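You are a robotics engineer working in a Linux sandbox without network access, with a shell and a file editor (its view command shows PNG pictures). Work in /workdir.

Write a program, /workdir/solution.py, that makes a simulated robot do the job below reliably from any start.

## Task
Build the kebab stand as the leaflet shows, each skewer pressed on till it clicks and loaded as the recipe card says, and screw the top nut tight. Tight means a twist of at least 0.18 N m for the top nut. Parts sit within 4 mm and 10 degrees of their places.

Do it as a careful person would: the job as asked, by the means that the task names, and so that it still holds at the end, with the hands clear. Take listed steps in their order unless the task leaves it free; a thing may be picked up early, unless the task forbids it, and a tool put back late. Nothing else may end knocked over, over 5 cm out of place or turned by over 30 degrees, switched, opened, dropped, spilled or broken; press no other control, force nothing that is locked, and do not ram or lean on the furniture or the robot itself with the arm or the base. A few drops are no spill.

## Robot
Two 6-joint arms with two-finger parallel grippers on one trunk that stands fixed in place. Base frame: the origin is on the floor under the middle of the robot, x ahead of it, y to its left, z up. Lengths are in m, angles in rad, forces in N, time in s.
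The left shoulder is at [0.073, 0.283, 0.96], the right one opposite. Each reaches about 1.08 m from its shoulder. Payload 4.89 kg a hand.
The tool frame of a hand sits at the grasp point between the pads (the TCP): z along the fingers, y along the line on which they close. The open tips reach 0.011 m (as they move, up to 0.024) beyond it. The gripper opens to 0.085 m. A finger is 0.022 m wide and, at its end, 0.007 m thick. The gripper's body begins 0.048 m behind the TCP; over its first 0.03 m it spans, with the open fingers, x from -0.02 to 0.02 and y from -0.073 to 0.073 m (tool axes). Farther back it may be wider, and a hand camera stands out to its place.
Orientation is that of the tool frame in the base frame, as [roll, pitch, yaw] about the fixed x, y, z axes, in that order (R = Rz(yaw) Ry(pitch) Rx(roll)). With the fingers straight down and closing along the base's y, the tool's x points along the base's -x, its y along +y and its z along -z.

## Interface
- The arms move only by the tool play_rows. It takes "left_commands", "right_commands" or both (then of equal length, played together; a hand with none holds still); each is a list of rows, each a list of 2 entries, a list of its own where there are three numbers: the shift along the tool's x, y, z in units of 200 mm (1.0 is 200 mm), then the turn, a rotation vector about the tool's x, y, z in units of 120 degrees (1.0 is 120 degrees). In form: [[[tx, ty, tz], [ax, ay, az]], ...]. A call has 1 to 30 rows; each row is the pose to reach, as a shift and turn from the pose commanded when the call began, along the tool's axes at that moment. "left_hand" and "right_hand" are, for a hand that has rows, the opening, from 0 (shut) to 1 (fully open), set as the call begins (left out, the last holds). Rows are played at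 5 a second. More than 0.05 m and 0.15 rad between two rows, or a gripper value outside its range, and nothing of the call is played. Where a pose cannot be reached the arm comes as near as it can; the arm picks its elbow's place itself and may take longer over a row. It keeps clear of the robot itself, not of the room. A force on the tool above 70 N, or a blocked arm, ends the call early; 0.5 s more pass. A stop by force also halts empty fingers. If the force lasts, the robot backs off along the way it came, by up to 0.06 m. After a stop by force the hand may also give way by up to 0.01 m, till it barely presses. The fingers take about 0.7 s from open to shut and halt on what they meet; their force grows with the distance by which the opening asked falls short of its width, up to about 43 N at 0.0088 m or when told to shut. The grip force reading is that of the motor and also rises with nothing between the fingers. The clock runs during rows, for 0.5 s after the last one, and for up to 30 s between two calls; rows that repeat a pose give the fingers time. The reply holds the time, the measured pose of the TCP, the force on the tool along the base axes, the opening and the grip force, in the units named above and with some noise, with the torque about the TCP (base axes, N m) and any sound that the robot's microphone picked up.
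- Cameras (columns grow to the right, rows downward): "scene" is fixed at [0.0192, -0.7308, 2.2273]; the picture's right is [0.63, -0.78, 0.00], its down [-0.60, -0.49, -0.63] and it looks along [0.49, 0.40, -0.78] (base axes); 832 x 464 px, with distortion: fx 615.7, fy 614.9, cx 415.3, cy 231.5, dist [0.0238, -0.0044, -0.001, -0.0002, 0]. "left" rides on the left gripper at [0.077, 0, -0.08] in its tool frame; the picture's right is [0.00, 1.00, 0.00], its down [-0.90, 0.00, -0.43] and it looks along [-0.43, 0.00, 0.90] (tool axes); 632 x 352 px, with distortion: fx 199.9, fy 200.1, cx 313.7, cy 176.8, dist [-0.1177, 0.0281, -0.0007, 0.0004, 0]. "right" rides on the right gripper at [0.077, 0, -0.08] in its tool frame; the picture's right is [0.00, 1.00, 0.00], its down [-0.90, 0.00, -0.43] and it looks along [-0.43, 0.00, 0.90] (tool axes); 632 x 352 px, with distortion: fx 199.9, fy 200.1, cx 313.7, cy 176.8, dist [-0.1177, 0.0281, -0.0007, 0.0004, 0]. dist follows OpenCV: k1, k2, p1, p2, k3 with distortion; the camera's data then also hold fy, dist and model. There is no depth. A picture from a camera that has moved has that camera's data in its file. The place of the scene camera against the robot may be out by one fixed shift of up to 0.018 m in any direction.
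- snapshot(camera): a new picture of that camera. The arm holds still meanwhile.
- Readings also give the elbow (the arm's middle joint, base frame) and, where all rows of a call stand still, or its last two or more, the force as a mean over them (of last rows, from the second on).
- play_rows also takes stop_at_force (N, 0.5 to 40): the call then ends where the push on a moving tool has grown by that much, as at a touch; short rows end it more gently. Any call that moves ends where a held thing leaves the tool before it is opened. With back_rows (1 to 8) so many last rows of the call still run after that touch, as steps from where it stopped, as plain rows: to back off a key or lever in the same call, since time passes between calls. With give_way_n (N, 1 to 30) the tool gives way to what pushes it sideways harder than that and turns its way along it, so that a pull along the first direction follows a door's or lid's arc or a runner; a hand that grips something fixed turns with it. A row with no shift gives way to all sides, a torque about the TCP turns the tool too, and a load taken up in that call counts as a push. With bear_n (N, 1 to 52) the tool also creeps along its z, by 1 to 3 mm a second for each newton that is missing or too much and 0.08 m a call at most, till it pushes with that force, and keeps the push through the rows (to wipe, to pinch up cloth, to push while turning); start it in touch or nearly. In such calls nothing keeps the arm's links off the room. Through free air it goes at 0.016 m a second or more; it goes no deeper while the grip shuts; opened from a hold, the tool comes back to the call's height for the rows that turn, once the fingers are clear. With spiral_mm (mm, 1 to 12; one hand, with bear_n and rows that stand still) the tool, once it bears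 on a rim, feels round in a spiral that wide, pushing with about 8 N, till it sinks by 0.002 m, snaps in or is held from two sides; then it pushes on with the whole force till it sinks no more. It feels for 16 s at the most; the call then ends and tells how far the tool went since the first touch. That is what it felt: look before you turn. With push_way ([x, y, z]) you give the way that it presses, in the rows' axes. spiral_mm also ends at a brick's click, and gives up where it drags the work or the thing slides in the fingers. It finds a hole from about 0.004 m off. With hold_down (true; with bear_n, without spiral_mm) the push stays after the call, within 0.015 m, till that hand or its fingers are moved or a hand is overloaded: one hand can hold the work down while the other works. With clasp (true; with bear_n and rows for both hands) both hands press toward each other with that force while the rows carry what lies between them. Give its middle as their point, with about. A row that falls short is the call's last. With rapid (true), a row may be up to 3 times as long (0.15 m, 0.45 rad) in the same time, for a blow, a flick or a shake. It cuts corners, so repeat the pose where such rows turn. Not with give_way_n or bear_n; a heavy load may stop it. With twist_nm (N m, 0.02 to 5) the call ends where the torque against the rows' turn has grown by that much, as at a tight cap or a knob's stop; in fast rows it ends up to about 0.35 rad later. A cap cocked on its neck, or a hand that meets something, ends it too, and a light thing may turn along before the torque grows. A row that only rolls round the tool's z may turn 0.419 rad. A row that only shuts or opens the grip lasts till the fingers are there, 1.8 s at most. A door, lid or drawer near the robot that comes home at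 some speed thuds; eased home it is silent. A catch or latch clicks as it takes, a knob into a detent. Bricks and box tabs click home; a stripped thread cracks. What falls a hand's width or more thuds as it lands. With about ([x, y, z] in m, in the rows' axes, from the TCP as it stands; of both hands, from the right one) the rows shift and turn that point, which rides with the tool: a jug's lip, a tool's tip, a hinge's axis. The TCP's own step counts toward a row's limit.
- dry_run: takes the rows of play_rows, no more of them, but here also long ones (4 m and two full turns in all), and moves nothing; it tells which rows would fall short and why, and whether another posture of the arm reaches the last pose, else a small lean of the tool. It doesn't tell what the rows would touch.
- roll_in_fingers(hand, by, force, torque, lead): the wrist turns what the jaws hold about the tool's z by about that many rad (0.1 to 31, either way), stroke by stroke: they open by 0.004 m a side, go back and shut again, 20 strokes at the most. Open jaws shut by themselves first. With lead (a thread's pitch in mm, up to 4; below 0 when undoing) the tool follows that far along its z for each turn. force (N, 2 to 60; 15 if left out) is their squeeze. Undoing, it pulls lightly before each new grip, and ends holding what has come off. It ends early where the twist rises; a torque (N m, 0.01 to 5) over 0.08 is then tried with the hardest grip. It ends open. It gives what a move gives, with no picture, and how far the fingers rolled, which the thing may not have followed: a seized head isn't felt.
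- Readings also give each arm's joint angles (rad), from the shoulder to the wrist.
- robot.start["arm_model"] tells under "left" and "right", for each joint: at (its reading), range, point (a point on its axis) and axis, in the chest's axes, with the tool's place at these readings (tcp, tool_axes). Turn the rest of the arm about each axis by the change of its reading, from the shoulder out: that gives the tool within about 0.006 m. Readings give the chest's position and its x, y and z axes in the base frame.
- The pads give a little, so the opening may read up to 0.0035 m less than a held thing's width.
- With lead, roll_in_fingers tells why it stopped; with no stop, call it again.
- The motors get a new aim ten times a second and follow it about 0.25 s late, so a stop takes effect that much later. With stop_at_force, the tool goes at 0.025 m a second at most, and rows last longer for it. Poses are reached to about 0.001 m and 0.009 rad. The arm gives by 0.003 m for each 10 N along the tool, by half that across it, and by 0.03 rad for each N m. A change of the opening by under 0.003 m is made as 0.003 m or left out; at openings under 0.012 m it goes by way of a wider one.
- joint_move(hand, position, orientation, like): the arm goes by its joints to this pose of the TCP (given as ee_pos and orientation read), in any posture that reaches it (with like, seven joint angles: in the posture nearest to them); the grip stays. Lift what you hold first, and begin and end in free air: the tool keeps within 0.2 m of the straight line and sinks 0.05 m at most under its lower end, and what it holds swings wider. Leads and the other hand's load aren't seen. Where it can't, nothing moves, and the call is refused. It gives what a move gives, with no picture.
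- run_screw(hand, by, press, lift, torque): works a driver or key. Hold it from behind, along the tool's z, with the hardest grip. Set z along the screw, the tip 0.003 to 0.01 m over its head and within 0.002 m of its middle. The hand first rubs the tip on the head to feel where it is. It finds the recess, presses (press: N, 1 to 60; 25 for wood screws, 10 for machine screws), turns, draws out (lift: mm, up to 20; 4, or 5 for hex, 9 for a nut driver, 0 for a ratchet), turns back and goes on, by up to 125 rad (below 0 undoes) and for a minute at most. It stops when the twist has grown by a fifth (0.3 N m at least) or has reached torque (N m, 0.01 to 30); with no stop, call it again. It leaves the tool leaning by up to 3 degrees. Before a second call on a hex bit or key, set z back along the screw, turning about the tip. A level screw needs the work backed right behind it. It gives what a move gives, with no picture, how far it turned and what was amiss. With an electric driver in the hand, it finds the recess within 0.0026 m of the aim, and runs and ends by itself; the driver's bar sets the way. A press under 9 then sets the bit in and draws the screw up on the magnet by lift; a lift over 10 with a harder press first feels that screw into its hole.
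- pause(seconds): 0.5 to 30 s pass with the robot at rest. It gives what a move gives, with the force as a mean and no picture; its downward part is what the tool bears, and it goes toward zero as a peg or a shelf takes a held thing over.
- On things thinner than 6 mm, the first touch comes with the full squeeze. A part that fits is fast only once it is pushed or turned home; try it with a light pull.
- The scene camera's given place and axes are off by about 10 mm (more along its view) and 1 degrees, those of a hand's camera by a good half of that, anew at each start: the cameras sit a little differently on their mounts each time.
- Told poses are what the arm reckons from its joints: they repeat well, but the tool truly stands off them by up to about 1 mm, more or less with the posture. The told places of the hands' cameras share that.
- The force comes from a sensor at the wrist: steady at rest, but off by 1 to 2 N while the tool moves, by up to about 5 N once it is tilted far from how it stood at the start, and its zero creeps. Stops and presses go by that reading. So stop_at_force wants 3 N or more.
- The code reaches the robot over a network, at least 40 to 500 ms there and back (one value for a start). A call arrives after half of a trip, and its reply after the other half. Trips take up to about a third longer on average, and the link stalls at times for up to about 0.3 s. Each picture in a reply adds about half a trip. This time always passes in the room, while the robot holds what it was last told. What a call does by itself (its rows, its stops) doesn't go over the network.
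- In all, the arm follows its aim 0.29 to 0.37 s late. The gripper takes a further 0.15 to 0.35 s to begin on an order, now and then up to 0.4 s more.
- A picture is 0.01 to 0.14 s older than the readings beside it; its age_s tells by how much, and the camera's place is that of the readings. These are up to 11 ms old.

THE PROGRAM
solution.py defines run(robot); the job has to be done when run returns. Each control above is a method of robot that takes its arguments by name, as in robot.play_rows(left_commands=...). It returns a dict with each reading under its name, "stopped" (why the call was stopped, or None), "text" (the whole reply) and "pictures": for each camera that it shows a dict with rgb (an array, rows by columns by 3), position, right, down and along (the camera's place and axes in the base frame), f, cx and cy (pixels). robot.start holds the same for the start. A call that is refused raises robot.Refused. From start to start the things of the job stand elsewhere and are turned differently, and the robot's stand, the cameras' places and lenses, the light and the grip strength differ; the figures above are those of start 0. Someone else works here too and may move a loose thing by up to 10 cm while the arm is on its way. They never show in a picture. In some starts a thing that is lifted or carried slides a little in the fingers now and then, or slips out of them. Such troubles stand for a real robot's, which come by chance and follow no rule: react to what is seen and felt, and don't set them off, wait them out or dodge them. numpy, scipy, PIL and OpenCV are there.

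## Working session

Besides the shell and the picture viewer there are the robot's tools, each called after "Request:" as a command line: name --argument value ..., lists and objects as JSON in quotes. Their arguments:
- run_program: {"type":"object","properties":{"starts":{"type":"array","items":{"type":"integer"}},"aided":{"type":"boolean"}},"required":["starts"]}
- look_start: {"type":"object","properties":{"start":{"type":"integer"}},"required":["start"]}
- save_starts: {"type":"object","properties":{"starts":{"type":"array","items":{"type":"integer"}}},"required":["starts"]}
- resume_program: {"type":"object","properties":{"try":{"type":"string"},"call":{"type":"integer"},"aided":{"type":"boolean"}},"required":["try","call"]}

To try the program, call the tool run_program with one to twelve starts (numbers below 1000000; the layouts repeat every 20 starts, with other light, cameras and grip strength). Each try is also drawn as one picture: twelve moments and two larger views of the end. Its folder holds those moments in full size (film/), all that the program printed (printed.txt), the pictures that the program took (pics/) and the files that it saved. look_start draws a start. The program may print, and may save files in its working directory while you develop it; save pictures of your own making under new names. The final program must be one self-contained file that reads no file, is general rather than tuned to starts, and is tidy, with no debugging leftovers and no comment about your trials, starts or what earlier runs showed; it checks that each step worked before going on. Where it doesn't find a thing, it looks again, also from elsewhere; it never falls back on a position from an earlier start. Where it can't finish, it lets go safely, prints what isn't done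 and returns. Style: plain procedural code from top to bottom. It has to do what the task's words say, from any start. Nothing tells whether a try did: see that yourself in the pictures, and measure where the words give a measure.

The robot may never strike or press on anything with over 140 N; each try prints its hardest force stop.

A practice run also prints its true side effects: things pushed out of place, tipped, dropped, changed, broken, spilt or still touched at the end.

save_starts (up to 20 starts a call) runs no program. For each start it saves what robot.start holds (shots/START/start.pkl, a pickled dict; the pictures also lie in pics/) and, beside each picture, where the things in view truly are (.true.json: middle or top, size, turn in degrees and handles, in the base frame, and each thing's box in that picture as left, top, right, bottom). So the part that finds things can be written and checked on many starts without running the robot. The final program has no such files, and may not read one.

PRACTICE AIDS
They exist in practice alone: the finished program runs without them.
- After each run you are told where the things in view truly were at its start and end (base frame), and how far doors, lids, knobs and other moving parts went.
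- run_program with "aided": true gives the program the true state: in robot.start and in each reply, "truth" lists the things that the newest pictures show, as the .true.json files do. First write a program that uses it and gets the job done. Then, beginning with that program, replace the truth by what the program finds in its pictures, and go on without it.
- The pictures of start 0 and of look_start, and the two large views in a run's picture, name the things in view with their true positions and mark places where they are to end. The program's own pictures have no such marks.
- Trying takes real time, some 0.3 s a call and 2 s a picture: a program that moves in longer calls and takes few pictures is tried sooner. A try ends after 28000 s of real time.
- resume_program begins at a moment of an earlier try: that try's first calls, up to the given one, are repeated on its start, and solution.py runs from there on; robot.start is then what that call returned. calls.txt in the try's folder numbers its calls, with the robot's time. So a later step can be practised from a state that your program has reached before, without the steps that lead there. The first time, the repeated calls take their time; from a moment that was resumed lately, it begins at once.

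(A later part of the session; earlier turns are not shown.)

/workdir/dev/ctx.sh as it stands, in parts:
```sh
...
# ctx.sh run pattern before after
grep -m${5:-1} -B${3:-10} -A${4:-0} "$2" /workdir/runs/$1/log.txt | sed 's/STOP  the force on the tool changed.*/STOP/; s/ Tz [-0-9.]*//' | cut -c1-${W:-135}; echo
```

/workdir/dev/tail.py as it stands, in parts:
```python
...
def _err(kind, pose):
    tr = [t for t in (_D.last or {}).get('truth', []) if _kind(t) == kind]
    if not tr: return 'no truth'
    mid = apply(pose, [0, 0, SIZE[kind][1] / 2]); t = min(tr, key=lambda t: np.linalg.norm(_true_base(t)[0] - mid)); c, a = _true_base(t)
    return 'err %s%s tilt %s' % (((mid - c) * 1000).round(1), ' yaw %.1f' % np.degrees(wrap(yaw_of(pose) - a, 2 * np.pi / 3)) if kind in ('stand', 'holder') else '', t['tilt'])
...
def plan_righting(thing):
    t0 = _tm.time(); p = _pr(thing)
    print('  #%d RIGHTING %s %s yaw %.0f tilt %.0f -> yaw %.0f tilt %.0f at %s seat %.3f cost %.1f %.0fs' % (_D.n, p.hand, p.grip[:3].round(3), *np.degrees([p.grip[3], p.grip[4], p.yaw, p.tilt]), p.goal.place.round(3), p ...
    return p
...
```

Request:
run_program --starts '[1004,1009,1015,1038,1013,1027,1006,1017]' --aided true

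```text
start 1004: the program ran to its end; ended at 2135 s after 847 calls; force stops 0; side effects: none; picture: runs/038_start1004/film.png
truly, at the start (base frame, m): kebab stand middle [0.777, -0.019, 0.826], turned -5.0 degrees; corn wheel middle [0.57, 0.02, 0.753], turned 116.0 degrees; onion round middle [0.785, 0.489, 0.748], turned 90.0 degrees; courgette round middle [0.855, 0.277, 0.757], turned -109.0 degrees; tomato chunk middle [0.763, 0.272, 0.759], turned 111.0 degrees; courgette round middle [0.724, 0.188, 0.757], turned -115.0 degrees; tomato chunk middle [0.953, 0.19, 0.751], turned -134.0 degrees; corn wheel middle [0.6, 0.352, 0.761], turned -100.0 degrees; onion round middle [0.574, 0.214, 0.756], turned -91.0 degrees; onion round middle [0.602, 0.273, 0.756], turned 94.0 degrees; courgette round middle [0.753, 0.372, 0.757], turned 98.0 degrees; tomato chunk middle [0.963, 0.365, 0.751], turned -35.0 degrees; corn wheel middle [0.706, 0.491, 0.753], turned -111.0 degrees; three-armed holder middle [0.797, -0.211, 0.749], turned 111.0 degrees; butter cup middle [0.868, -0.357, 0.751], turned -49.0 degrees; upright skewer middle [0.608, -0.182, 0.811], turned -67.0 degrees
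truly, at the end (base frame, m): kebab stand middle [0.777, -0.019, 0.826], turned -5.0 degrees; corn wheel middle [0.57, 0.02, 0.753], turned 116.0 degrees; onion round middle [0.694, 0.238, 0.756], turned 148.0 degrees; courgette round middle [0.855, 0.277, 0.757], turned -109.0 degrees; tomato chunk middle [0.763, 0.272, 0.759], turned 111.0 degrees; courgette round middle [0.724, 0.188, 0.757], turned -115.0 degrees; tomato chunk middle [0.953, 0.19, 0.751], turned -134.0 degrees; corn wheel middle [0.6, 0.352, 0.761], turned -100.0 degrees; onion round middle [0.574, 0.214, 0.756], turned -91.0 degrees; onion round middle [0.602, 0.273, 0.756], turned 94.0 degrees; courgette round middle [0.753, 0.372, 0.757], turned 98.0 degrees; tomato chunk middle [0.623, 0.099, 0.751], turned -89.0 degrees; corn wheel middle [0.751, 0.098, 0.753], turned -146.0 degrees; three-armed holder middle [0.797, -0.211, 0.749], turned 111.0 degrees; butter cup middle [0.868, -0.357, 0.751], turned -49.0 degrees; upright skewer middle [0.921, 0.079, 0.806], turned -59.0 degrees
#847 END real 2473 ske0 cor0 nut0 ske1 tom2 oni0

start 1009: the program ran to its end; ended at 1766 s after 706 calls; force stops 0; side effects: none; picture: runs/038_start1009/film.png
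truly, at the start (base frame, m): kebab stand middle [0.74, -0.15, 0.826], turned -90.0 degrees; corn wheel middle [0.595, -0.183, 0.753], turned 10.0 degrees; onion round middle [0.888, -0.102, 0.748], turned -93.0 degrees; courgette round middle [0.874, 0.075, 0.757], turned 136.0 degrees; tomato chunk middle [0.823, 0.351, 0.751], turned 126.0 degrees; courgette round middle [0.788, 0.193, 0.757], turned 83.0 degrees; tomato chunk middle [0.609, -0.024, 0.751], turned -65.0 degrees; corn wheel middle [0.579, 0.219, 0.758], turned -6.0 degrees; onion round middle [0.696, 0.363, 0.748], turned -169.0 degrees; onion round middle [0.916, 0.34, 0.748], turned 104.0 degrees; courgette round middle [0.621, 0.108, 0.757], turned -98.0 degrees; tomato chunk middle [0.888, -0.019, 0.751], turned -45.0 degrees; corn wheel middle [0.585, 0.297, 0.759], turned 104.0 degrees; three-armed holder middle [0.59, -0.571, 0.749], turned 158.0 degrees; butter cup middle [0.738, -0.433, 0.751], turned -161.0 degrees; upright skewer middle [0.605, -0.345, 0.811], turned -96.0 degrees
truly, at the end (base frame, m): kebab stand middle [0.74, -0.149, 0.826], turned -90.0 degrees; corn wheel middle [0.72, 0.08, 0.761], turned 17.0 degrees; onion round middle [0.8, 0.06, 0.756], turned -84.0 degrees; courgette round middle [0.874, 0.075, 0.757], turned 136.0 degrees; tomato chunk middle [0.823, 0.351, 0.751], turned 126.0 degrees; courgette round middle [0.788, 0.193, 0.757], turned 83.0 degrees; tomato chunk middle [0.62, 0.0, 0.751], turned 80.0 degrees; corn wheel middle [0.579, 0.219, 0.758], turned -6.0 degrees; onion round middle [0.696, 0.363, 0.748], turned -169.0 degrees; onion round middle [0.916, 0.34, 0.748], turned 104.0 degrees; courgette round middle [0.621, 0.108, 0.757],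 turned -98.0 degrees; tomato chunk middle [0.888, -0.019, 0.751], turned -45.0 degrees; corn wheel middle [0.585, 0.297, 0.759], turned 104.0 degrees; three-armed holder middle [0.59, -0.571, 0.749], turned 158.0 degrees; butter cup middle [0.738, -0.433, 0.751], turned -161.0 degrees; upright skewer middle [0.605, -0.345, 0.811], turned -96.0 degrees
#706 END real 2107 ske1 cor0 nut0 ske0 tom0 oni0

start 1015: the program ran to its end; ended at 686 s after 232 calls; force stops 0; side effects: none; picture: runs/038_start1015/film.png
truly, at the start (base frame, m): kebab stand middle [0.891, -0.166, 0.826], turned 171.0 degrees; corn wheel middle [0.705, 0.331, 0.753], turned 130.0 degrees; onion round middle [0.81, -0.009, 0.748], turned -54.0 degrees; courgette round middle [0.949, 0.06, 0.757], turned -48.0 degrees; tomato chunk middle [0.878, 0.349, 0.751], turned 91.0 degrees; courgette round middle [0.89, -0.013, 0.749], turned 97.0 degrees; tomato chunk middle [0.685, 0.251, 0.757], turned 15.0 degrees; corn wheel middle [0.705, -0.078, 0.753], turned -41.0 degrees; onion round middle [0.715, 0.016, 0.753], turned -50.0 degrees; onion round middle [0.793, 0.34, 0.748], turned 76.0 degrees; courgette round middle [1.041, 0.265, 0.749], turned -96.0 degrees; tomato chunk middle [1.055, 0.342, 0.751], turned 151.0 degrees; corn wheel middle [0.868, 0.279, 0.761], turned 85.0 degrees; three-armed holder middle [0.864, -0.397, 0.749], turned 116.0 degrees; butter cup middle [0.836, -0.52, 0.751], turned 46.0 degrees; upright skewer middle [0.714, -0.308, 0.811], turned -95.0 degrees
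truly, at the end (base frame, m): kebab stand middle [0.891, -0.166, 0.826], turned 171.0 degrees; corn wheel middle [0.705, 0.331, 0.753], turned 130.0 degrees; onion round middle [0.81, -0.009, 0.748], turned -54.0 degrees; courgette round middle [0.949, 0.06, 0.757], turned -48.0 degrees; tomato chunk middle [0.878, 0.349, 0.751], turned 91.0 degrees; courgette round middle [0.89, -0.013, 0.749], turned 97.0 degrees; tomato chunk middle [0.685, 0.251, 0.757], turned 15.0 degrees; corn wheel middle [0.705, -0.078, 0.753], turned -41.0 degrees; onion round middle [0.715, 0.016, 0.753], turned -50.0 degrees; onion round middle [0.793, 0.34, 0.748], turned 76.0 degrees; courgette round middle [1.041, 0.265, 0.749], turned -96.0 degrees; tomato chunk middle [1.055, 0.342, 0.751], turned 151.0 degrees; corn wheel middle [0.868, 0.279, 0.761], turned 85.0 degrees; three-armed holder middle [0.864, -0.397, 0.749], turned 116.0 degrees; butter cup middle [0.836, -0.52, 0.751], turned 46.0 degrees; upright skewer middle [0.714, -0.307, 0.811], turned -95.0 degrees
#232 END real 1058 skeFAIL

start 1038: the program ran to its end; ended at 2125 s after 805 calls; force stops 0; side effects: none; picture: runs/038_start1038/film.png
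truly, at the start (base frame, m): kebab stand middle [0.84, -0.15, 0.826], turned -90.0 degrees; corn wheel middle [0.988, -0.046, 0.753], turned -152.0 degrees; onion round middle [0.696, -0.075, 0.748], turned 165.0 degrees; courgette round middle [1.013, -0.177, 0.749], turned 110.0 degrees; tomato chunk middle [0.908, 0.071, 0.759], turned 137.0 degrees; courgette round middle [1.02, 0.296, 0.749], turned 9.0 degrees; tomato chunk middle [1.019, 0.044, 0.751], turned -6.0 degrees; corn wheel middle [0.728, 0.162, 0.761], turned -43.0 degrees; onion round middle [0.711, 0.36, 0.748], turned 102.0 degrees; onion round middle [0.794, 0.333, 0.748], turned -126.0 degrees; courgette round middle [0.887, 0.344, 0.749], turned -16.0 degrees; tomato chunk middle [0.839, 0.086, 0.759], turned 138.0 degrees; corn wheel middle [0.685, 0.25, 0.76], turned 20.0 degrees; three-armed holder middle [0.951, -0.382, 0.749], turned -114.0 degrees; butter cup middle [0.832, -0.437, 0.751], turned -28.0 degrees; upright skewer middle [0.701, -0.346, 0.811], turned -94.0 degrees
truly, at the end (base frame, m): kebab stand middle [0.84, -0.15, 0.826], turned -90.0 degrees; corn wheel middle [0.988, -0.046, 0.753], turned -152.0 degrees; onion round middle [0.719, -0.013, 0.748], turned 165.0 degrees; courgette round middle [1.013, -0.177, 0.749], turned 110.0 degrees; tomato chunk middle [0.908, 0.071, 0.759], turned 137.0 degrees; courgette round middle [1.02, 0.296, 0.749], turned 9.0 degrees; tomato chunk middle [1.019, 0.044, 0.751], turned -6.0 degrees; corn wheel middle [0.806, -0.001, 0.753], turned -40.0 degrees; onion round middle [0.711, 0.36, 0.748], turned 102.0 degrees; onion round middle [0.794, 0.333, 0.748], turned -126.0 degrees; courgette round middle [0.887, 0.344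, 0.749], turned -16.0 degrees; tomato chunk middle [0.773, 0.113, 0.759], turned -5.0 degrees; corn wheel middle [0.685, 0.25, 0.76], turned 20.0 degrees; three-armed holder middle [0.951, -0.382, 0.749], turned -114.0 degrees; butter cup middle [0.832, -0.437, 0.751], turned -28.0 degrees; upright skewer middle [0.701, -0.346, 0.811], turned -94.0 degrees
#805 END real 2548 ske2 cor0 nut0 ske0 tom0 oni0

start 1013: the program ran to its end; ended at 1221 s after 487 calls; force stops 0; side effects: kebab knob on the floor; picture: runs/038_start1013/film.png
truly, at the start (base frame, m): kebab stand middle [0.872, -0.156, 0.826], turned 177.0 degrees; corn wheel middle [0.698, 0.113, 0.761], turned -18.0 degrees; onion round middle [0.683, -0.045, 0.748], turned 6.0 degrees; courgette round middle [0.691, -0.197, 0.749], turned -139.0 degrees; tomato chunk middle [0.995, 0.006, 0.756], turned 5.0 degrees; courgette round middle [0.972, 0.251, 0.757], turned -171.0 degrees; tomato chunk middle [0.704, 0.33, 0.751], turned 29.0 degrees; corn wheel middle [0.899, 0.354, 0.753], turned 112.0 degrees; onion round middle [0.798, 0.141, 0.756], turned 4.0 degrees; onion round middle [0.818, 0.235, 0.756], turned 65.0 degrees; courgette round middle [0.904, 0.243, 0.757], turned -120.0 degrees; tomato chunk middle [0.804, 0.054, 0.759], turned 42.0 degrees; corn wheel middle [0.697, 0.227, 0.761], turned 177.0 degrees; three-armed holder middle [0.982, -0.363, 0.749], turned 93.0 degrees; butter cup middle [0.847, -0.466, 0.751], turned 11.0 degrees; upright skewer middle [0.756, -0.384, 0.811], turned -91.0 degrees
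truly, at the end (base frame, m): kebab stand middle [0.872, -0.156, 0.826], turned 177.0 degrees; corn wheel middle [0.76, -0.012, 0.757], turned -20.0 degrees; onion round middle [0.683, -0.045, 0.748], turned 6.0 degrees; courgette round middle [0.691, -0.197, 0.749], turned -139.0 degrees; tomato chunk middle [0.995, 0.006, 0.756], turned 5.0 degrees; courgette round middle [0.972, 0.251, 0.757], turned -171.0 degrees; tomato chunk middle [0.704, 0.33, 0.751], turned 29.0 degrees; corn wheel middle [0.899, 0.354, 0.753], turned 112.0 degrees; onion round middle [0.798, 0.141, 0.756], turned 4.0 degrees; onion round middle [0.818, 0.235, 0.756], turned 65.0 degrees; courgette round middle [0.904, 0.243, 0.757], turned -120.0 degrees; tomato chunk middle [0.804, 0.054, 0.759], turned 42.0 degrees; corn wheel middle [0.697, 0.227, 0.761], turned 177.0 degrees; three-armed holder middle [0.982, -0.363, 0.749], turned 93.0 degrees; butter cup middle [0.847, -0.466, 0.751], turned 11.0 degrees; upright skewer middle [0.756, -0.384, 0.811], turned -91.0 degrees
#487 END real 1389 ske0 cor0 nutFAIL

start 1027: the program ran to its end; ended at 2421 s after 802 calls; force stops 0; side effects: none; picture: runs/038_start1027/film.png
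truly, at the start (base frame, m): kebab stand middle [0.735, -0.204, 0.826], turned -88.0 degrees; corn wheel middle [0.941, -0.12, 0.753], turned 162.0 degrees; onion round middle [0.789, 0.212, 0.756], turned -102.0 degrees; courgette round middle [0.9, 0.289, 0.749], turned -171.0 degrees; tomato chunk middle [0.884, 0.009, 0.759], turned 5.0 degrees; courgette round middle [0.778, 0.112, 0.757], turned 51.0 degrees; tomato chunk middle [0.96, 0.089, 0.751], turned -96.0 degrees; corn wheel middle [0.589, -0.06, 0.753], turned -87.0 degrees; onion round middle [0.906, 0.203, 0.753], turned -167.0 degrees; onion round middle [0.663, 0.22, 0.756], turned 64.0 degrees; courgette round middle [0.579, 0.114, 0.754], turned 50.0 degrees; tomato chunk middle [0.684, 0.328, 0.751], turned 99.0 degrees; corn wheel middle [0.668, 0.108, 0.761], turned 48.0 degrees; three-armed holder middle [0.764, -0.421, 0.749], turned 8.0 degrees; butter cup middle [0.675, -0.562, 0.751], turned -141.0 degrees; upright skewer middle [0.652, -0.37, 0.811], turned -86.0 degrees
truly, at the end (base frame, m): kebab stand middle [0.735, -0.204, 0.826], turned -88.0 degrees; corn wheel middle [0.941, -0.12, 0.753], turned 162.0 degrees; onion round middle [0.789, 0.212, 0.756], turned -102.0 degrees; courgette round middle [0.9, 0.289, 0.749], turned -171.0 degrees; tomato chunk middle [0.884, 0.009, 0.759], turned 5.0 degrees; courgette round middle [0.778, 0.112, 0.757], turned 51.0 degrees; tomato chunk middle [0.96, 0.089, 0.751], turned -96.0 degrees; corn wheel middle [0.65, -0.094, 0.753], turned -90.0 degrees; onion round middle [0.906, 0.203, 0.753], turned -167.0 degrees; onion round middle [0.663, 0.22, 0.756], turned 64.0 degrees; courgette round middle [0.579, 0.114, 0.754], turned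 50.0 degrees; tomato chunk middle [0.684, 0.328, 0.751], turned 99.0 degrees; corn wheel middle [0.668, 0.108, 0.761], turned 48.0 degrees; three-armed holder middle [0.764, -0.421, 0.749], turned 8.0 degrees; butter cup middle [0.675, -0.562, 0.751], turned -141.0 degrees; upright skewer middle [0.652, -0.37, 0.811], turned -86.0 degrees
#802 END real 2780 ske0 cor0 nut0 skeFAIL

start 1006: the program ran to its end; ended at 1839 s after 716 calls; force stops 0; side effects: none; picture: runs/038_start1006/film.png
truly, at the start (base frame, m): kebab stand middle [0.74, -0.1, 0.826], turned -90.0 degrees; corn wheel middle [0.725, 0.102, 0.761], turned 170.0 degrees; onion round middle [0.902, -0.155, 0.748], turned 106.0 degrees; courgette round middle [0.792, 0.085, 0.757], turned 107.0 degrees; tomato chunk middle [0.594, -0.024, 0.751], turned -88.0 degrees; courgette round middle [0.92, -0.014, 0.749], turned -60.0 degrees; tomato chunk middle [0.879, 0.355, 0.751], turned -52.0 degrees; corn wheel middle [0.627, 0.093, 0.758], turned 38.0 degrees; onion round middle [0.893, 0.242, 0.756], turned 91.0 degrees; onion round middle [0.742, 0.22, 0.756], turned -3.0 degrees; courgette round middle [0.914, 0.156, 0.757], turned -38.0 degrees; tomato chunk middle [0.73, 0.43, 0.751], turned 142.0 degrees; corn wheel middle [0.557, 0.367, 0.753], turned 87.0 degrees; three-armed holder middle [0.695, -0.501, 0.749], turned 93.0 degrees; butter cup middle [0.858, -0.309, 0.751], turned -71.0 degrees; upright skewer middle [0.653, -0.271, 0.811], turned -100.0 degrees
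truly, at the end (base frame, m): kebab stand middle [0.74, -0.1, 0.826], turned -90.0 degrees; corn wheel middle [0.725, 0.102, 0.761], turned 170.0 degrees; onion round middle [0.902, -0.155, 0.748], turned 106.0 degrees; courgette round middle [0.792, 0.086, 0.757], turned 107.0 degrees; tomato chunk middle [0.594, -0.024, 0.751], turned -88.0 degrees; courgette round middle [0.92, -0.014, 0.749], turned -60.0 degrees; tomato chunk middle [0.879, 0.355, 0.751], turned -52.0 degrees; corn wheel middle [0.627, 0.093, 0.758], turned 38.0 degrees; onion round middle [0.775, 0.037, 0.754], turned 70.0 degrees; onion round middle [0.742, 0.22, 0.756], turned -3.0 degrees; courgette round middle [0.914, 0.156, 0.757], turned -38.0 degrees; tomato chunk middle [0.88, 0.08, 0.759], turned -63.0 degrees; corn wheel middle [0.641, 0.024, 0.757], turned 86.0 degrees; three-armed holder middle [0.695, -0.501, 0.749], turned 93.0 degrees; butter cup middle [0.858, -0.309, 0.751], turned -71.0 degrees; upright skewer middle [0.653, -0.271, 0.811], turned -99.0 degrees
#716 END real 2219 ske1 cor0 nut1 ske0 tom0 oni0

start 1017: the program ran to its end; ended at 1913 s after 749 calls; force stops 0; side effects: kebab tomato2 broken; picture: runs/038_start1017/film.png
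truly, at the start (base frame, m): kebab stand middle [0.86, -0.05, 0.826], turned -87.0 degrees; corn wheel middle [0.713, 0.044, 0.753], turned 94.0 degrees; onion round middle [0.792, 0.118, 0.753], turned -90.0 degrees; courgette round middle [0.851, 0.424, 0.749], turned 29.0 degrees; tomato chunk middle [1.002, 0.191, 0.756], turned 86.0 degrees; courgette round middle [0.997, 0.056, 0.749], turned 168.0 degrees; tomato chunk middle [0.955, 0.328, 0.759], turned -92.0 degrees; corn wheel middle [0.722, 0.307, 0.761], turned 21.0 degrees; onion round middle [0.8, 0.342, 0.756], turned 89.0 degrees; onion round middle [0.892, 0.259, 0.756], turned -31.0 degrees; courgette round middle [0.685, 0.173, 0.756], turned 85.0 degrees; tomato chunk middle [0.978, 0.42, 0.751], turned 60.0 degrees; corn wheel middle [0.758, 0.454, 0.753], turned 118.0 degrees; three-armed holder middle [0.906, -0.274, 0.749], turned -88.0 degrees; butter cup middle [0.908, -0.476, 0.751], turned 68.0 degrees; upright skewer middle [0.743, -0.228, 0.811], turned -96.0 degrees
truly, at the end (base frame, m): kebab stand middle [0.86, -0.05, 0.826], turned -87.0 degrees; corn wheel middle [0.686, -0.034, 0.753], turned 151.0 degrees; onion round middle [0.792, 0.118, 0.753], turned -90.0 degrees; courgette round middle [0.851, 0.424, 0.749], turned 29.0 degrees; tomato chunk middle [1.002, 0.191, 0.756], turned 86.0 degrees; courgette round middle [0.997, 0.056, 0.749], turned 168.0 degrees; tomato chunk middle [0.904, 0.024, 0.755], turned -70.0 degrees; corn wheel middle [0.722, 0.307, 0.761], turned 21.0 degrees; onion round middle [0.8, 0.342, 0.756], turned 89.0 degrees; onion round middle [0.892, 0.259, 0.756], turned -31.0 degrees; courgette round middle [0.685, 0.173, 0.756], turned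 85.0 degrees; tomato chunk middle [0.978, 0.42, 0.751], turned 60.0 degrees; corn wheel middle [0.758, 0.454, 0.753], turned 118.0 degrees; three-armed holder middle [0.906, -0.274, 0.749], turned -88.0 degrees; butter cup middle [0.908, -0.476, 0.751], turned 68.0 degrees; upright skewer middle [0.743, -0.228, 0.811], turned -96.0 degrees
#749 END real 2143 ske0 cor0 nut1 ske0 tomFAIL
```

```bash
cd /workdir; for s in 1004 1009 1015 1038 1013 1027 1006 1017; do echo "== $s"; grep -E "DROP|FIND|RIGHTING|^Trouble|CRASH|Error" runs/038_start$s/log.txt | sed 's/err \[.*\] tilt/t/; s/no truth//; s/views/v/; s/score/s/; s/ True//; s/RIGHTING/R/; s/FIND/F/; s/^  //; s/ [0-9]*s$//; s/  */ /g' | cut -c1-110; done
```

```text
== 1004
DROP skewer #58 [ 0.7245 -0.1498 0.9109 -0.6946 0.003 ]
#101 F skewer v 18 s 0.34 mid [ 0.676 -0.226 0.808] lean 1 az 101 t 0
DROP corn #131 [ 0.7528 0.0358 0.9225 2.0943 -0.078 ]
DROP nut #184 [ 0.7367 -0.2373 0.8964 1.9686 -0.004 ]
#227 F nut v 18 s 0.64 mid [ 0.829 -0.294 0.755] lean 179 az -76 
#243 F nut v 6 s 1.01 mid [ 0.829 -0.293 0.755] lean 179 az -90 
#243 R right [ 0.823 -0.293 0.769] yaw 0 tilt 30 -> yaw -80 tilt -60 at [ 0.882 -0.134] seat 0.757 cost 6.7
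#271 F nut v 6 s 0.71 mid [ 0.887 -0.119 0.756] lean 90 az 101 
#271 R left [ 0.884 -0.103 0.771] yaw 101 tilt -45 -> yaw 20 tilt 45 at [0.66 0.12] seat 0.740 cost 1.7
DROP skewer #318 [0.754 0.0352 0.9229 1.9216 0.002 ]
#361 F skewer v 18 s 0.20 mid [0.735 0.077 0.797] lean 40 az -128 t 0
#374 F skewer v 6 s 0.33 mid [0.735 0.067 0.788] lean 56 az -117 t 0
#374 R left [0.736 0.07 0.801] yaw 63 tilt 7 -> yaw 80 tilt -48 at [0.92 0.08] seat 0.740 cost 1.2
Trouble the fingers have not got the skewer #379
#419 F skewer v 17 s 0.28 mid [0.735 0.071 0.791] lean 51 az -120 t 0
#435 F skewer v 6 s 0.31 mid [0.72 0.046 0.812] lean 1 az 75 t 0
#435 R left [0.718 0.046 0.832] yaw 0 tilt 7 -> yaw 0 tilt 8 at [0.92 0.08] seat 0.740 cost 0.3
#463 F nut v 17 s 0.75 mid [0.659 0.118 0.753] lean 0 az -169 
DROP tomato #487 [ 0.7895 -0.0461 0.9233 -0.6966 -0.002 ]
#530 F tomato v 18 s 1.21 mid [0.799 0.021 0.755] lean 1 az -176 t 180
#546 F tomato v 6 s 1.41 mid [0.798 0.022 0.755] lean 0 az 106 t 180
#546 R left [0.802 0.025 0.777] yaw 30 tilt -22 -> yaw 30 tilt -22 at [0.66 0.12] seat 0.740 cost 6.6
#576 F tomato v 6 s 0.41 mid [0.666 0.111 0.765] lean 89 az -141 t 180
#576 R left [0.657 0.104 0.781] yaw 39 tilt 30 -> yaw 70 tilt -59 at [0.62 0.06] seat 0.740 cost 1.9
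Trouble the fingers met something on their way to the fallen tomato #581
#623 F tomato v 18 s 0.75 mid [0.661 0.12 0.771] lean 51 az -121 t 180
#640 F tomato v 6 s 0.39 mid [0.661 0.118 0.758] lean 90 az -156 t 180
#640 R left [0.65 0.114 0.774] yaw 24 tilt 30 -> yaw 70 tilt -60 at [0.62 0.06] seat 0.740 cost 2.0
#666 F tomato v 6 s 1.21 mid [0.629 0.082 0.76 ] lean 90 az -115 t 90
#666 R left [0.624 0.071 0.776] yaw 65 tilt 30 -> yaw 80 tilt -60 at [0.62 0.1 ] seat 0.740 cost 1.9
#694 F nut v 18 s 0.45 mid [0.779 0.473 0.756] lean 90 az -2 
#707 F nut v 6 s 0.41 mid [0.881 0.37 0.756] lean 89 az 90 
#707 R left [0.88 0.391 0.775] yaw -90 tilt 45 -> yaw -90 tilt -44 at [0.82 0.2 ] seat 0.748 cost 3.0
Trouble the fingers have not got the nut #713
#753 F nut v 17 s 0.65 mid [0.665 0.119 0.753] lean 0 az 70 
DROP onion #783 [ 0.7325 0.2107 0.8964 -2.6196 0. ]
#827 F nut v 18 s 0.62 mid [0.665 0.119 0.753] lean 0 az 107 
== 1009
DROP skewer #58 [ 0.7914 -0.1202 0.9222 0.6946 -0.003 ]
#101 F skewer v 18 s 0.39 mid [ 0.617 -0.688 0.8 ] lean 39 az 52 t 0
#114 F skewer v 5 s 0.22 mid [ 0.609 -0.592 0.797] lean 40 az 28 t 0
#114 R right [ 0.592 -0.601 0.787] yaw 28 tilt -15 -> yaw 30 tilt 25 at [ 0.86 -0.3 ] seat 0.740 cost 0.4
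Trouble the fingers have not got the skewer #121
#161 F skewer v 17 s 0.37 mid [ 0.779 -0.153 0.811] lean 1 az -128 t 0
#177 F skewer v 6 s 0.44 mid [ 0.779 -0.153 0.81 ] lean 1 az -137 t 0
#177 R right [ 0.781 -0.153 0.841] yaw 0 tilt -7 -> yaw 0 tilt -8 at [ 0.88 -0.26] seat 0.740 cost 0.3
DROP corn #217 [ 0.791 -0.1205 0.9224 0.3486 0.003 ]
#260 F corn v 18 s 1.11 mid [ 0.793 -0.118 0.768] lean 20 az 100 t 13
#279 F corn v 6 s 1.28 mid [ 0.792 -0.116 0.768] lean 2 az 81 t 13
#279 R right [ 0.795 -0.116 0.785] yaw 180 tilt 15 -> yaw 180 tilt 15 at [0.72 0.08] seat 0.748 cost 1.0
DROP nut #321 [ 0.7731 -0.2647 0.9251 0.9396 -0.004 ]
#364 F nut v 18 s 0.68 mid [ 0.79 -0.331 0.753] lean 0 az -148 
DROP skewer #393 [ 0.7866 -0.1309 0.9329 0.6996 0.005 ]
#434 F skewer v 17 s 0.39 mid [ 0.882 -0.263 0.805] lean 0 az -124 t 0
#450 F nut v 17 s 0.70 mid [ 0.79 -0.331 0.753] lean 0 az -67 
DROP tomato #477 [ 0.7555 -0.103 0.9683 0.3456 -0.002 ]
#518 F tomato v 18 s 1.40 mid [ 0.687 -0.156 0.755] lean 0 az 101 t 0
#535 F tomato v 6 s 1.45 mid [ 0.687 -0.156 0.755] lean 0 az 92 t 0
#535 R right [ 0.681 -0.159 0.776] yaw 30 tilt 38 -> yaw 40 tilt 38 at [0.62 0. ] seat 0.740 cost 5.4
#563 F nut v 18 s 0.71 mid [ 0.791 -0.331 0.753] lean 0 az -80 t 0
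DROP onion #591 [ 0.7924 -0.1179 0.924 0.3456 -0.005 ]
#634 F onion v 18 s 0.84 mid [ 0.812 -0.114 0.766] lean 1 az 152 t 3
#653 F onion v 6 s 1.07 mid [ 0.812 -0.114 0.766] lean 1 az 43 t 3
#653 R right [ 0.814 -0.117 0.789] yaw -60 tilt -15 -> yaw -50 tilt -15 at [0.8 0.06] seat 0.748 cost 1.6
#686 F nut v 18 s 0.67 mid [ 0.79 -0.331 0.753] lean 0 az -94 
== 1015
DROP skewer #59 [ 0.9679 -0.1527 0.9223 0.1727 0.262 ]
#102 F skewer v 18 s 0.19 mid [ 0.951 -0.146 0.81 ] lean 2 az -41 t 0
#118 F skewer v 6 s 0.32 mid [ 0.859 -0.114 0.753] lean 91 az 49 t 0
Trouble no hand can get at the fallen skewer #118
#157 F skewer v 17 s 0.28 mid [ 0.952 -0.147 0.809] lean 2 az -29 t 0
#173 F skewer v 6 s 0.33 mid [ 0.858 -0.115 0.753] lean 90 az 50 t 0
Trouble no hand can get at the fallen skewer #173
#214 F skewer v 18 s 0.27 mid [ 0.952 -0.146 0.809] lean 0 az -40 t 0
#230 F skewer v 6 s 0.32 mid [ 0.854 -0.12 0.754] lean 102 az 54 t 0
Trouble no hand can get at the fallen skewer #230
== 1038
DROP skewer #58 [ 0.7122 -0.4014 1.0129 1.2256 -0. ]
#99 F skewer v 18 s 0.21 mid [ 0.671 -0.401 0.761] lean 106 az 103 t 0
#115 F skewer v 6 s 0.33 mid [ 0.67 -0.39 0.752] lean 101 az 104 t 0
Trouble no hand can get at the fallen skewer #115
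#154 F skewer v 17 s 0.19 mid [ 0.663 -0.374 0.748] lean 92 az -78 t 0
#170 F skewer v 6 s 0.30 mid [ 0.672 -0.392 0.751] lean 99 az 106 t 0
Trouble no hand can get at the fallen skewer #170
#211 F skewer v 18 s 0.27 mid [ 0.672 -0.394 0.749] lean 98 az 106 t 0
#227 F skewer v 6 s 0.32 mid [ 0.667 -0.383 0.756] lean 104 az 102 t 0
#227 R right [ 0.674 -0.416 0.784] yaw -78 tilt -30 -> yaw -100 tilt -44 at [ 0.929 -0.585] seat 0.751 cost 11
#255 F skewer v 6 s 0.66 mid [ 0.941 -0.519 0.748] lean 95 az 79 t 0
#255 R right [ 0.937 -0.542 0.771] yaw 79 tilt -45 -> yaw 80 tilt 50 at [ 0.94 -0.52] seat 0.740 cost 3.0
DROP corn #298 [ 0.836 -0.066 0.9684 0.3496 0.002 ]
DROP nut #352 [ 0.7948 -0.296 0.9178 1.0456 -0.001 ]
#393 F courgette v 17 s 0.85 mid [1.02 0.296 0.749] lean 1 az -180 t 0
#406 F nut v 17 s 0.86 mid [ 0.846 -0.385 0.756] lean 179 az -76 
#422 F nut v 6 s 1.28 mid [ 0.847 -0.385 0.755] lean 180 az 28 
#422 R right [ 0.844 -0.391 0.768] yaw 60 tilt 30 -> yaw 100 tilt -60 at [0.718 0.014] seat 0.757 cost 7.0
#449 F nut v 5 s 0.84 mid [ 0.715 -0.001 0.756] lean 91 az -79 
#449 R right [ 0.718 -0.017 0.771] yaw -79 tilt -45 -> yaw -70 tilt 46 at [0.72 0.06] seat 0.748 cost 1.6
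DROP skewer #494 [ 0.8719 -0.3301 0.9081 1.2196 -0. ]
#537 F skewer v 18 s 0.36 mid [ 0.871 -0.334 0.748] lean 92 az 117 t 0
#553 F skewer v 6 s 0.68 mid [ 0.872 -0.336 0.748] lean 93 az 116 t 0
#553 R right [ 0.879 -0.351 0.771] yaw -64 tilt 30 -> yaw -110 tilt -63 at [ 0.94 -0.52] seat 0.740 cost 3.1
#581 F nut v 18 s 1.07 mid [0.72 0.06 0.761] lean 0 az 123 
DROP tomato #610 [ 0.8115 -0.1662 0.9238 0.3545 0.089 ]
#653 F tomato v 18 s 1.24 mid [ 0.775 -0.118 0.756] lean 0 az 158 t 0
#672 F tomato v 6 s 1.34 mid [ 0.775 -0.118 0.756] lean 0 az 120 t 0
#672 R right [ 0.77 -0.118 0.777] yaw 0 tilt 30 -> yaw 0 tilt 30 at [0.72 0.06] seat 0.748 cost 3.8
#702 F tomato v 6 s 0.36 mid [0.713 0.06 0.775] lean 90 az -143 t 0
#702 R left [0.703 0.053 0.791] yaw 37 tilt 30 -> yaw 40 tilt -60 at [0.72 0.06] seat 0.748 cost 1.8
#726 F tomato v 6 s 1.37 mid [0.773 0.113 0.759] lean 0 az -128 t 180
#726 F nut v 18 s 1.05 mid [0.719 0.06 0.762] lean 1 az 88 
Trouble the fingers have not got the onion #748
#788 F nut v 17 s 1.09 mid [0.718 0.063 0.761] lean 0 az 114 
== 1013
Trouble: the recipe card asks for more courgette than is to be seen. #45
DROP skewer #102 [ 0.8333 -0.1806 0.9973 0.4295 0.162 ]
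#141 F skewer v 17 s 0.38 mid [ 0.819 -0.234 0.806] lean 1 az 101 t 0
#157 F corn v 17 s 0.99 mid [0.898 0.354 0.752] lean 1 az -126 t 0
DROP corn #187 [ 0.7891 -0.0725 0.8986 -1.0416 -0. ]
#230 F courgette v 18 s 0.89 mid [0.971 0.252 0.758] lean 1 az -167 t 0
DROP nut #256 [ 0.9001 -0.3036 0.9184 -0.0696 -0.002 ]
#299 F nut v 18 s 0.64 mid [ 1.045 -0.174 0.754] lean 179 az 120 
#315 F nut v 6 s 0.75 mid [ 1.045 -0.176 0.754] lean 179 az -131 
#315 R right [ 1.038 -0.18 0.771] yaw 30 tilt 30 -> yaw 120 tilt -59 at [0.713 0.092] seat 0.765 cost 10.1
#348 F nut v 6 s 1.07 mid [0.72 0.08 0.764] lean 89 az -60 
#348 R right [0.728 0.066 0.78 ] yaw -60 tilt -38 -> yaw -50 tilt 52 at [0.72 0.08] seat 0.748 cost 1.6
Trouble the nut slipped out of the right hand #357
#397 F corn v 17 s 1.00 mid [0.897 0.353 0.753] lean 1 az 120 t 0
#410 F nut v 17 s 0.36 mid [ 0.79 -0.13 0.756] lean 90 az 45 
#428 F nut v 6 s 0.39 mid [ 0.792 -0.164 0.756] lean 90 az -92 
Trouble no hand can get at the fallen nut #428
#469 F nut v 18 s 0.43 mid [ 0.983 -0.161 0.765] lean 126 az 177 
#485 F nut v 6 s 0.55 mid [ 0.968 -0.106 0.764] lean 115 az -141 
Trouble no hand can get at the fallen nut #485
== 1027
DROP skewer #58 [ 0.7793 -0.1895 0.9566 0.6966 -0.005 ]
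#101 F skewer v 18 s 0.30 mid [ 0.755 -0.243 0.809] lean 1 az -100 t 0
#117 F skewer v 6 s 0.39 mid [ 0.755 -0.243 0.81 ] lean 1 az -94 t 0
#117 R right [ 0.755 -0.243 0.839] yaw -30 tilt 0 -> yaw -30 tilt 0 at [ 0.84 -0.32] seat 0.740 cost 0.3
DROP corn #159 [ 0.6748 -0.1082 0.8929 1.7456 -0.004 ]
DROP nut #213 [ 0.7248 -0.2794 0.9395 1.0416 -0. ]
#256 F nut v 18 s 0.67 mid [ 0.806 -0.357 0.755] lean 180 az 112 
#272 F nut v 6 s 0.92 mid [ 0.806 -0.357 0.754] lean 180 az -106 
#272 R right [ 0.802 -0.362 0.768] yaw 60 tilt 30 -> yaw -40 tilt -60 at [0.711 0.011] seat 0.765 cost 7.3
#302 F nut v 5 s 1.02 mid [0.702 0.019 0.764] lean 90 az 141 
#302 R right [0.689 0.029 0.78 ] yaw -39 tilt 38 -> yaw -40 tilt -53 at [0.7 0.02] seat 0.748 cost 1.5
DROP skewer #344 [ 0.7276 -0.2845 0.975 0.7666 -0.007 ]
#385 F skewer v 18 s 0.67 mid [ 0.66 -0.403 0.759] lean 82 az -162 t 0
#401 F skewer v 6 s 0.91 mid [ 0.66 -0.404 0.759] lean 82 az -163 t 0
#401 R right [ 0.611 -0.419 0.782] yaw 17 tilt 38 -> yaw 50 tilt -44 at [ 0.8 -0.44] seat 0.740 cost 2.3
#428 F skewer v 6 s 0.89 mid [ 0.816 -0.358 0.748] lean 95 az 79 t 0
#428 R right [ 0.81 -0.386 0.77 ] yaw 79 tilt 7 -> yaw 80 tilt 13 at [ 0.789 -0.505] seat 0.751 cost 6.4
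#457 F skewer v 6 s 0.91 mid [ 0.797 -0.439 0.749] lean 96 az 79 t 0
#457 R right [ 0.793 -0.462 0.768] yaw 79 tilt -7 -> yaw 80 tilt -1 at [ 0.789 -0.505] seat 0.751 cost 5.6
#483 F skewer v 6 s 0.87 mid [ 0.803 -0.439 0.749] lean 96 az 79 t 0
#483 R right [ 0.798 -0.463 0.767] yaw 79 tilt -7 -> yaw 80 tilt -1 at [ 0.789 -0.505] seat 0.751 cost 5.8
Trouble the skewer does not stay upright #496
#536 F skewer v 17 s 0.57 mid [ 0.801 -0.439 0.748] lean 96 az 79 t 0
#552 F skewer v 6 s 0.88 mid [ 0.801 -0.439 0.748] lean 95 az 79 t 0
#552 R right [ 0.798 -0.456 0.767] yaw 79 tilt -38 -> yaw 80 tilt 58 at [ 0.8 -0.44] seat 0.740 cost 6.1
#577 F skewer v 6 s 0.98 mid [ 0.841 -0.369 0.748] lean 96 az 69 t 0
#577 R right [ 0.831 -0.393 0.769] yaw 69 tilt 0 -> yaw 70 tilt 6 at [ 0.777 -0.502] seat 0.751 cost 6.3
#606 F skewer v 6 s 0.95 mid [ 0.801 -0.439 0.748] lean 95 az 70 t 0
#606 R right [ 0.792 -0.464 0.769] yaw 70 tilt 0 -> yaw 70 tilt 5 at [ 0.777 -0.502] seat 0.751 cost 6.3
#634 F skewer v 6 s 0.95 mid [ 0.799 -0.438 0.748] lean 94 az 70 t 0
#634 R right [ 0.79 -0.463 0.768] yaw 70 tilt 0 -> yaw 70 tilt 4 at [ 0.777 -0.502] seat 0.751 cost 6.3
Trouble the skewer does not stay upright #646
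#688 F skewer v 18 s 0.63 mid [ 0.802 -0.441 0.747] lean 96 az 70 t 0
#704 F skewer v 6 s 0.92 mid [ 0.802 -0.441 0.747] lean 93 az 71 t 0
#704 R right [ 0.793 -0.464 0.77 ] yaw 71 tilt -38 -> yaw 70 tilt 56 at [ 0.8 -0.44] seat 0.740 cost 6.1
#728 F skewer v 6 s 0.99 mid [ 0.842 -0.373 0.748] lean 96 az 70 t 0
#728 R right [ 0.834 -0.398 0.77 ] yaw 70 tilt 0 -> yaw 70 tilt 6 at [ 0.777 -0.502] seat 0.751 cost 6.3
#757 F skewer v 6 s 0.92 mid [ 0.801 -0.438 0.747] lean 95 az 70 t 0
#757 R right [ 0.792 -0.462 0.768] yaw 70 tilt 0 -> yaw 70 tilt 5 at [ 0.777 -0.502] seat 0.751 cost 6.3
#784 F skewer v 6 s 0.95 mid [ 0.798 -0.44 0.747] lean 94 az 70 t 0
#784 R right [ 0.79 -0.464 0.768] yaw 70 tilt 0 -> yaw 70 tilt 4 at [ 0.777 -0.502] seat 0.751 cost 6.3
Trouble the skewer does not stay upright #799
== 1006
DROP skewer #58 [ 0.6873 -0.1263 0.9737 1.2236 -0.005 ]
#99 F skewer v 18 s 0.32 mid [ 0.636 -0.256 0.759] lean 82 az -111 t 0
#115 F skewer v 6 s 0.55 mid [ 0.636 -0.257 0.759] lean 82 az -111 t 0
#115 R right [ 0.652 -0.215 0.775] yaw 69 tilt -30 -> yaw 70 tilt -22 at [ 0.863 -0.378] seat 0.751 cost 7.2
Trouble the skewer slipped out of the right hand #124
#164 F skewer v 17 s 0.41 mid [ 0.597 -0.248 0.748] lean 95 az -111 t 0
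#180 F skewer v 6 s 0.63 mid [ 0.597 -0.248 0.748] lean 95 az -112 t 0
#180 R right [ 0.583 -0.282 0.765] yaw -112 tilt -53 -> yaw -110 tilt 42 at [ 0.84 -0.44] seat 0.740 cost 5.4
DROP corn #224 [ 0.6583 -0.0491 0.9067 1.5676 0.002 ]
DROP nut #279 [ 0.7407 -0.0693 0.959 1.0436 -0.002 ]
#322 F nut failed s 0.24
Trouble a nut is missing #322
#361 F nut v 17 s 0.59 mid [ 0.791 -0.105 0.759] lean 179 az -118 
#375 F nut v 6 s 1.13 mid [ 0.791 -0.105 0.759] lean 179 az -98 
#375 R right [ 0.798 -0.109 0.777] yaw 150 tilt 30 -> yaw 150 tilt -60 at [0.668 0.167] seat 0.765 cost 11.7
#408 F nut v 6 s 0.98 mid [0.68 0.159 0.764] lean 90 az -31 
#408 R left [0.694 0.151 0.78 ] yaw -31 tilt -38 -> yaw -30 tilt 52 at [0.68 0.16] seat 0.748 cost 1.9
Trouble the skewer slipped out of the right hand #451
#493 F skewer v 18 s 0.37 mid [ 0.765 -0.248 0.806] lean 0 az 28 t 0
#509 F nut v 18 s 1.08 mid [0.68 0.16 0.761] lean 0 az -115 
DROP tomato #538 [ 0.7153 -0.025 0.9222 1.7416 0.002 ]
#581 F tomato v 18 s 1.12 mid [ 0.762 -0.048 0.755] lean 0 az -179 t 180
#598 F tomato v 6 s 1.31 mid [ 0.761 -0.048 0.755] lean 0 az 104 t 180
#598 R left [ 0.765 -0.046 0.776] yaw -150 tilt 22 -> yaw -120 tilt 22 at [0.88 0.08] seat 0.748 cost 4.3
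#630 F nut v 18 s 1.05 mid [0.68 0.16 0.761] lean 0 az -119 
DROP onion #655 [ 0.7271 -0.0045 0.9157 1.7436 -0.001 ]
#696 F nut v 17 s 1.10 mid [0.68 0.16 0.761] lean 0 az -137 
== 1017
DROP skewer #58 [ 0.768 -0.2384 1.007 1.2256 -0.002 ]
DROP corn #112 [ 0.7978 -0.0519 0.9514 1.5656 0.002 ]
#153 F skewer v 17 s 0.23 mid [ 0.74 -0.312 0.819] lean 0 az 111 t 0
#169 F skewer v 6 s 0.50 mid [ 0.74 -0.312 0.816] lean 1 az -59 t 0
#169 R right [ 0.741 -0.314 0.836] yaw -60 tilt -7 -> yaw -60 tilt -7 at [ 0.74 -0.46] seat 0.740 cost 0.5
#198 F tomato v 17 s 0.88 mid [0.976 0.419 0.752] lean 1 az -152 t 0
DROP nut #229 [ 0.859 -0.0219 0.959 1.3923 0.087 ]
#272 F nut v 18 s 0.98 mid [ 0.855 -0.056 0.76 ] lean 90 az 94 
#288 F nut v 6 s 1.20 mid [ 0.855 -0.056 0.761] lean 90 az 93 
#288 R right [ 0.855 -0.054 0.777] yaw 93 tilt 38 -> yaw 90 tilt 37 at [0.7 0.046] seat 0.757 cost 7.9
Trouble the nut slipped out of the right hand #300
#342 F nut v 18 s 0.96 mid [0.7 0.111 0.756] lean 179 az 4 
#355 F nut v 6 s 1.13 mid [0.7 0.111 0.755] lean 180 az 170 
#355 R left [0.697 0.105 0.768] yaw 60 tilt 30 -> yaw 40 tilt -60 at [0.771 0.229] seat 0.765 cost 6.9
#379 F nut v 6 s 1.11 mid [0.761 0.22 0.764] lean 90 az -139 
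#379 R left [0.748 0.209 0.779] yaw 41 tilt 45 -> yaw 40 tilt -45 at [0.7 0.06] seat 0.740 cost 1.5
DROP skewer #418 [ 0.8347 -0.0664 0.9212 1.2196 0.002 ]
#459 F skewer v 17 s 0.60 mid [ 0.79 -0.206 0.748] lean 96 az -111 t 0
#475 F skewer v 6 s 0.80 mid [ 0.79 -0.208 0.748] lean 92 az -111 t 0
#475 R right [ 0.8 -0.181 0.769] yaw 69 tilt -7 -> yaw 70 tilt -10 at [ 0.783 -0.398] seat 0.751 cost 6.3
#503 F skewer v 6 s 0.80 mid [ 0.761 -0.46 0.748] lean 95 az -110 t 0
#503 R right [ 0.769 -0.437 0.771] yaw 70 tilt 45 -> yaw 70 tilt -50 at [ 0.76 -0.46] seat 0.740 cost 2.9
#528 F tomato v 17 s 0.90 mid [0.976 0.42 0.752] lean 1 az -131 t 0
#544 F nut v 17 s 0.81 mid [0.701 0.06 0.753] lean 0 az -32 
DROP tomato #569 [ 0.9024 -0.0045 0.9351 -0.1712 0.258 ]
#612 F tomato v 18 s 1.32 mid [0.905 0.025 0.754] lean 1 az 179 t 0
#628 F tomato v 6 s 1.30 mid [0.904 0.026 0.756] lean 0 az 134 t 0
Trouble no hand can get at the fallen tomato #628
#669 F tomato v 18 s 1.24 mid [0.905 0.025 0.754] lean 0 az -159 t 0
#685 F tomato v 6 s 1.29 mid [0.904 0.026 0.755] lean 1 az 161 t 0
Trouble no hand can get at the fallen tomato #685
#724 F tomato v 17 s 1.28 mid [0.905 0.025 0.754] lean 0 az 176 t 0
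#740 F tomato v 6 s 1.32 mid [0.904 0.026 0.756] lean 0 az 163 t 0
#740 R left [0.904 0.037 0.778] yaw 90 tilt -60 -> yaw 60 tilt -60 at [0.7 0.06] seat 0.740 cost 11.4
Trouble the fingers have not got the tomato #746
```

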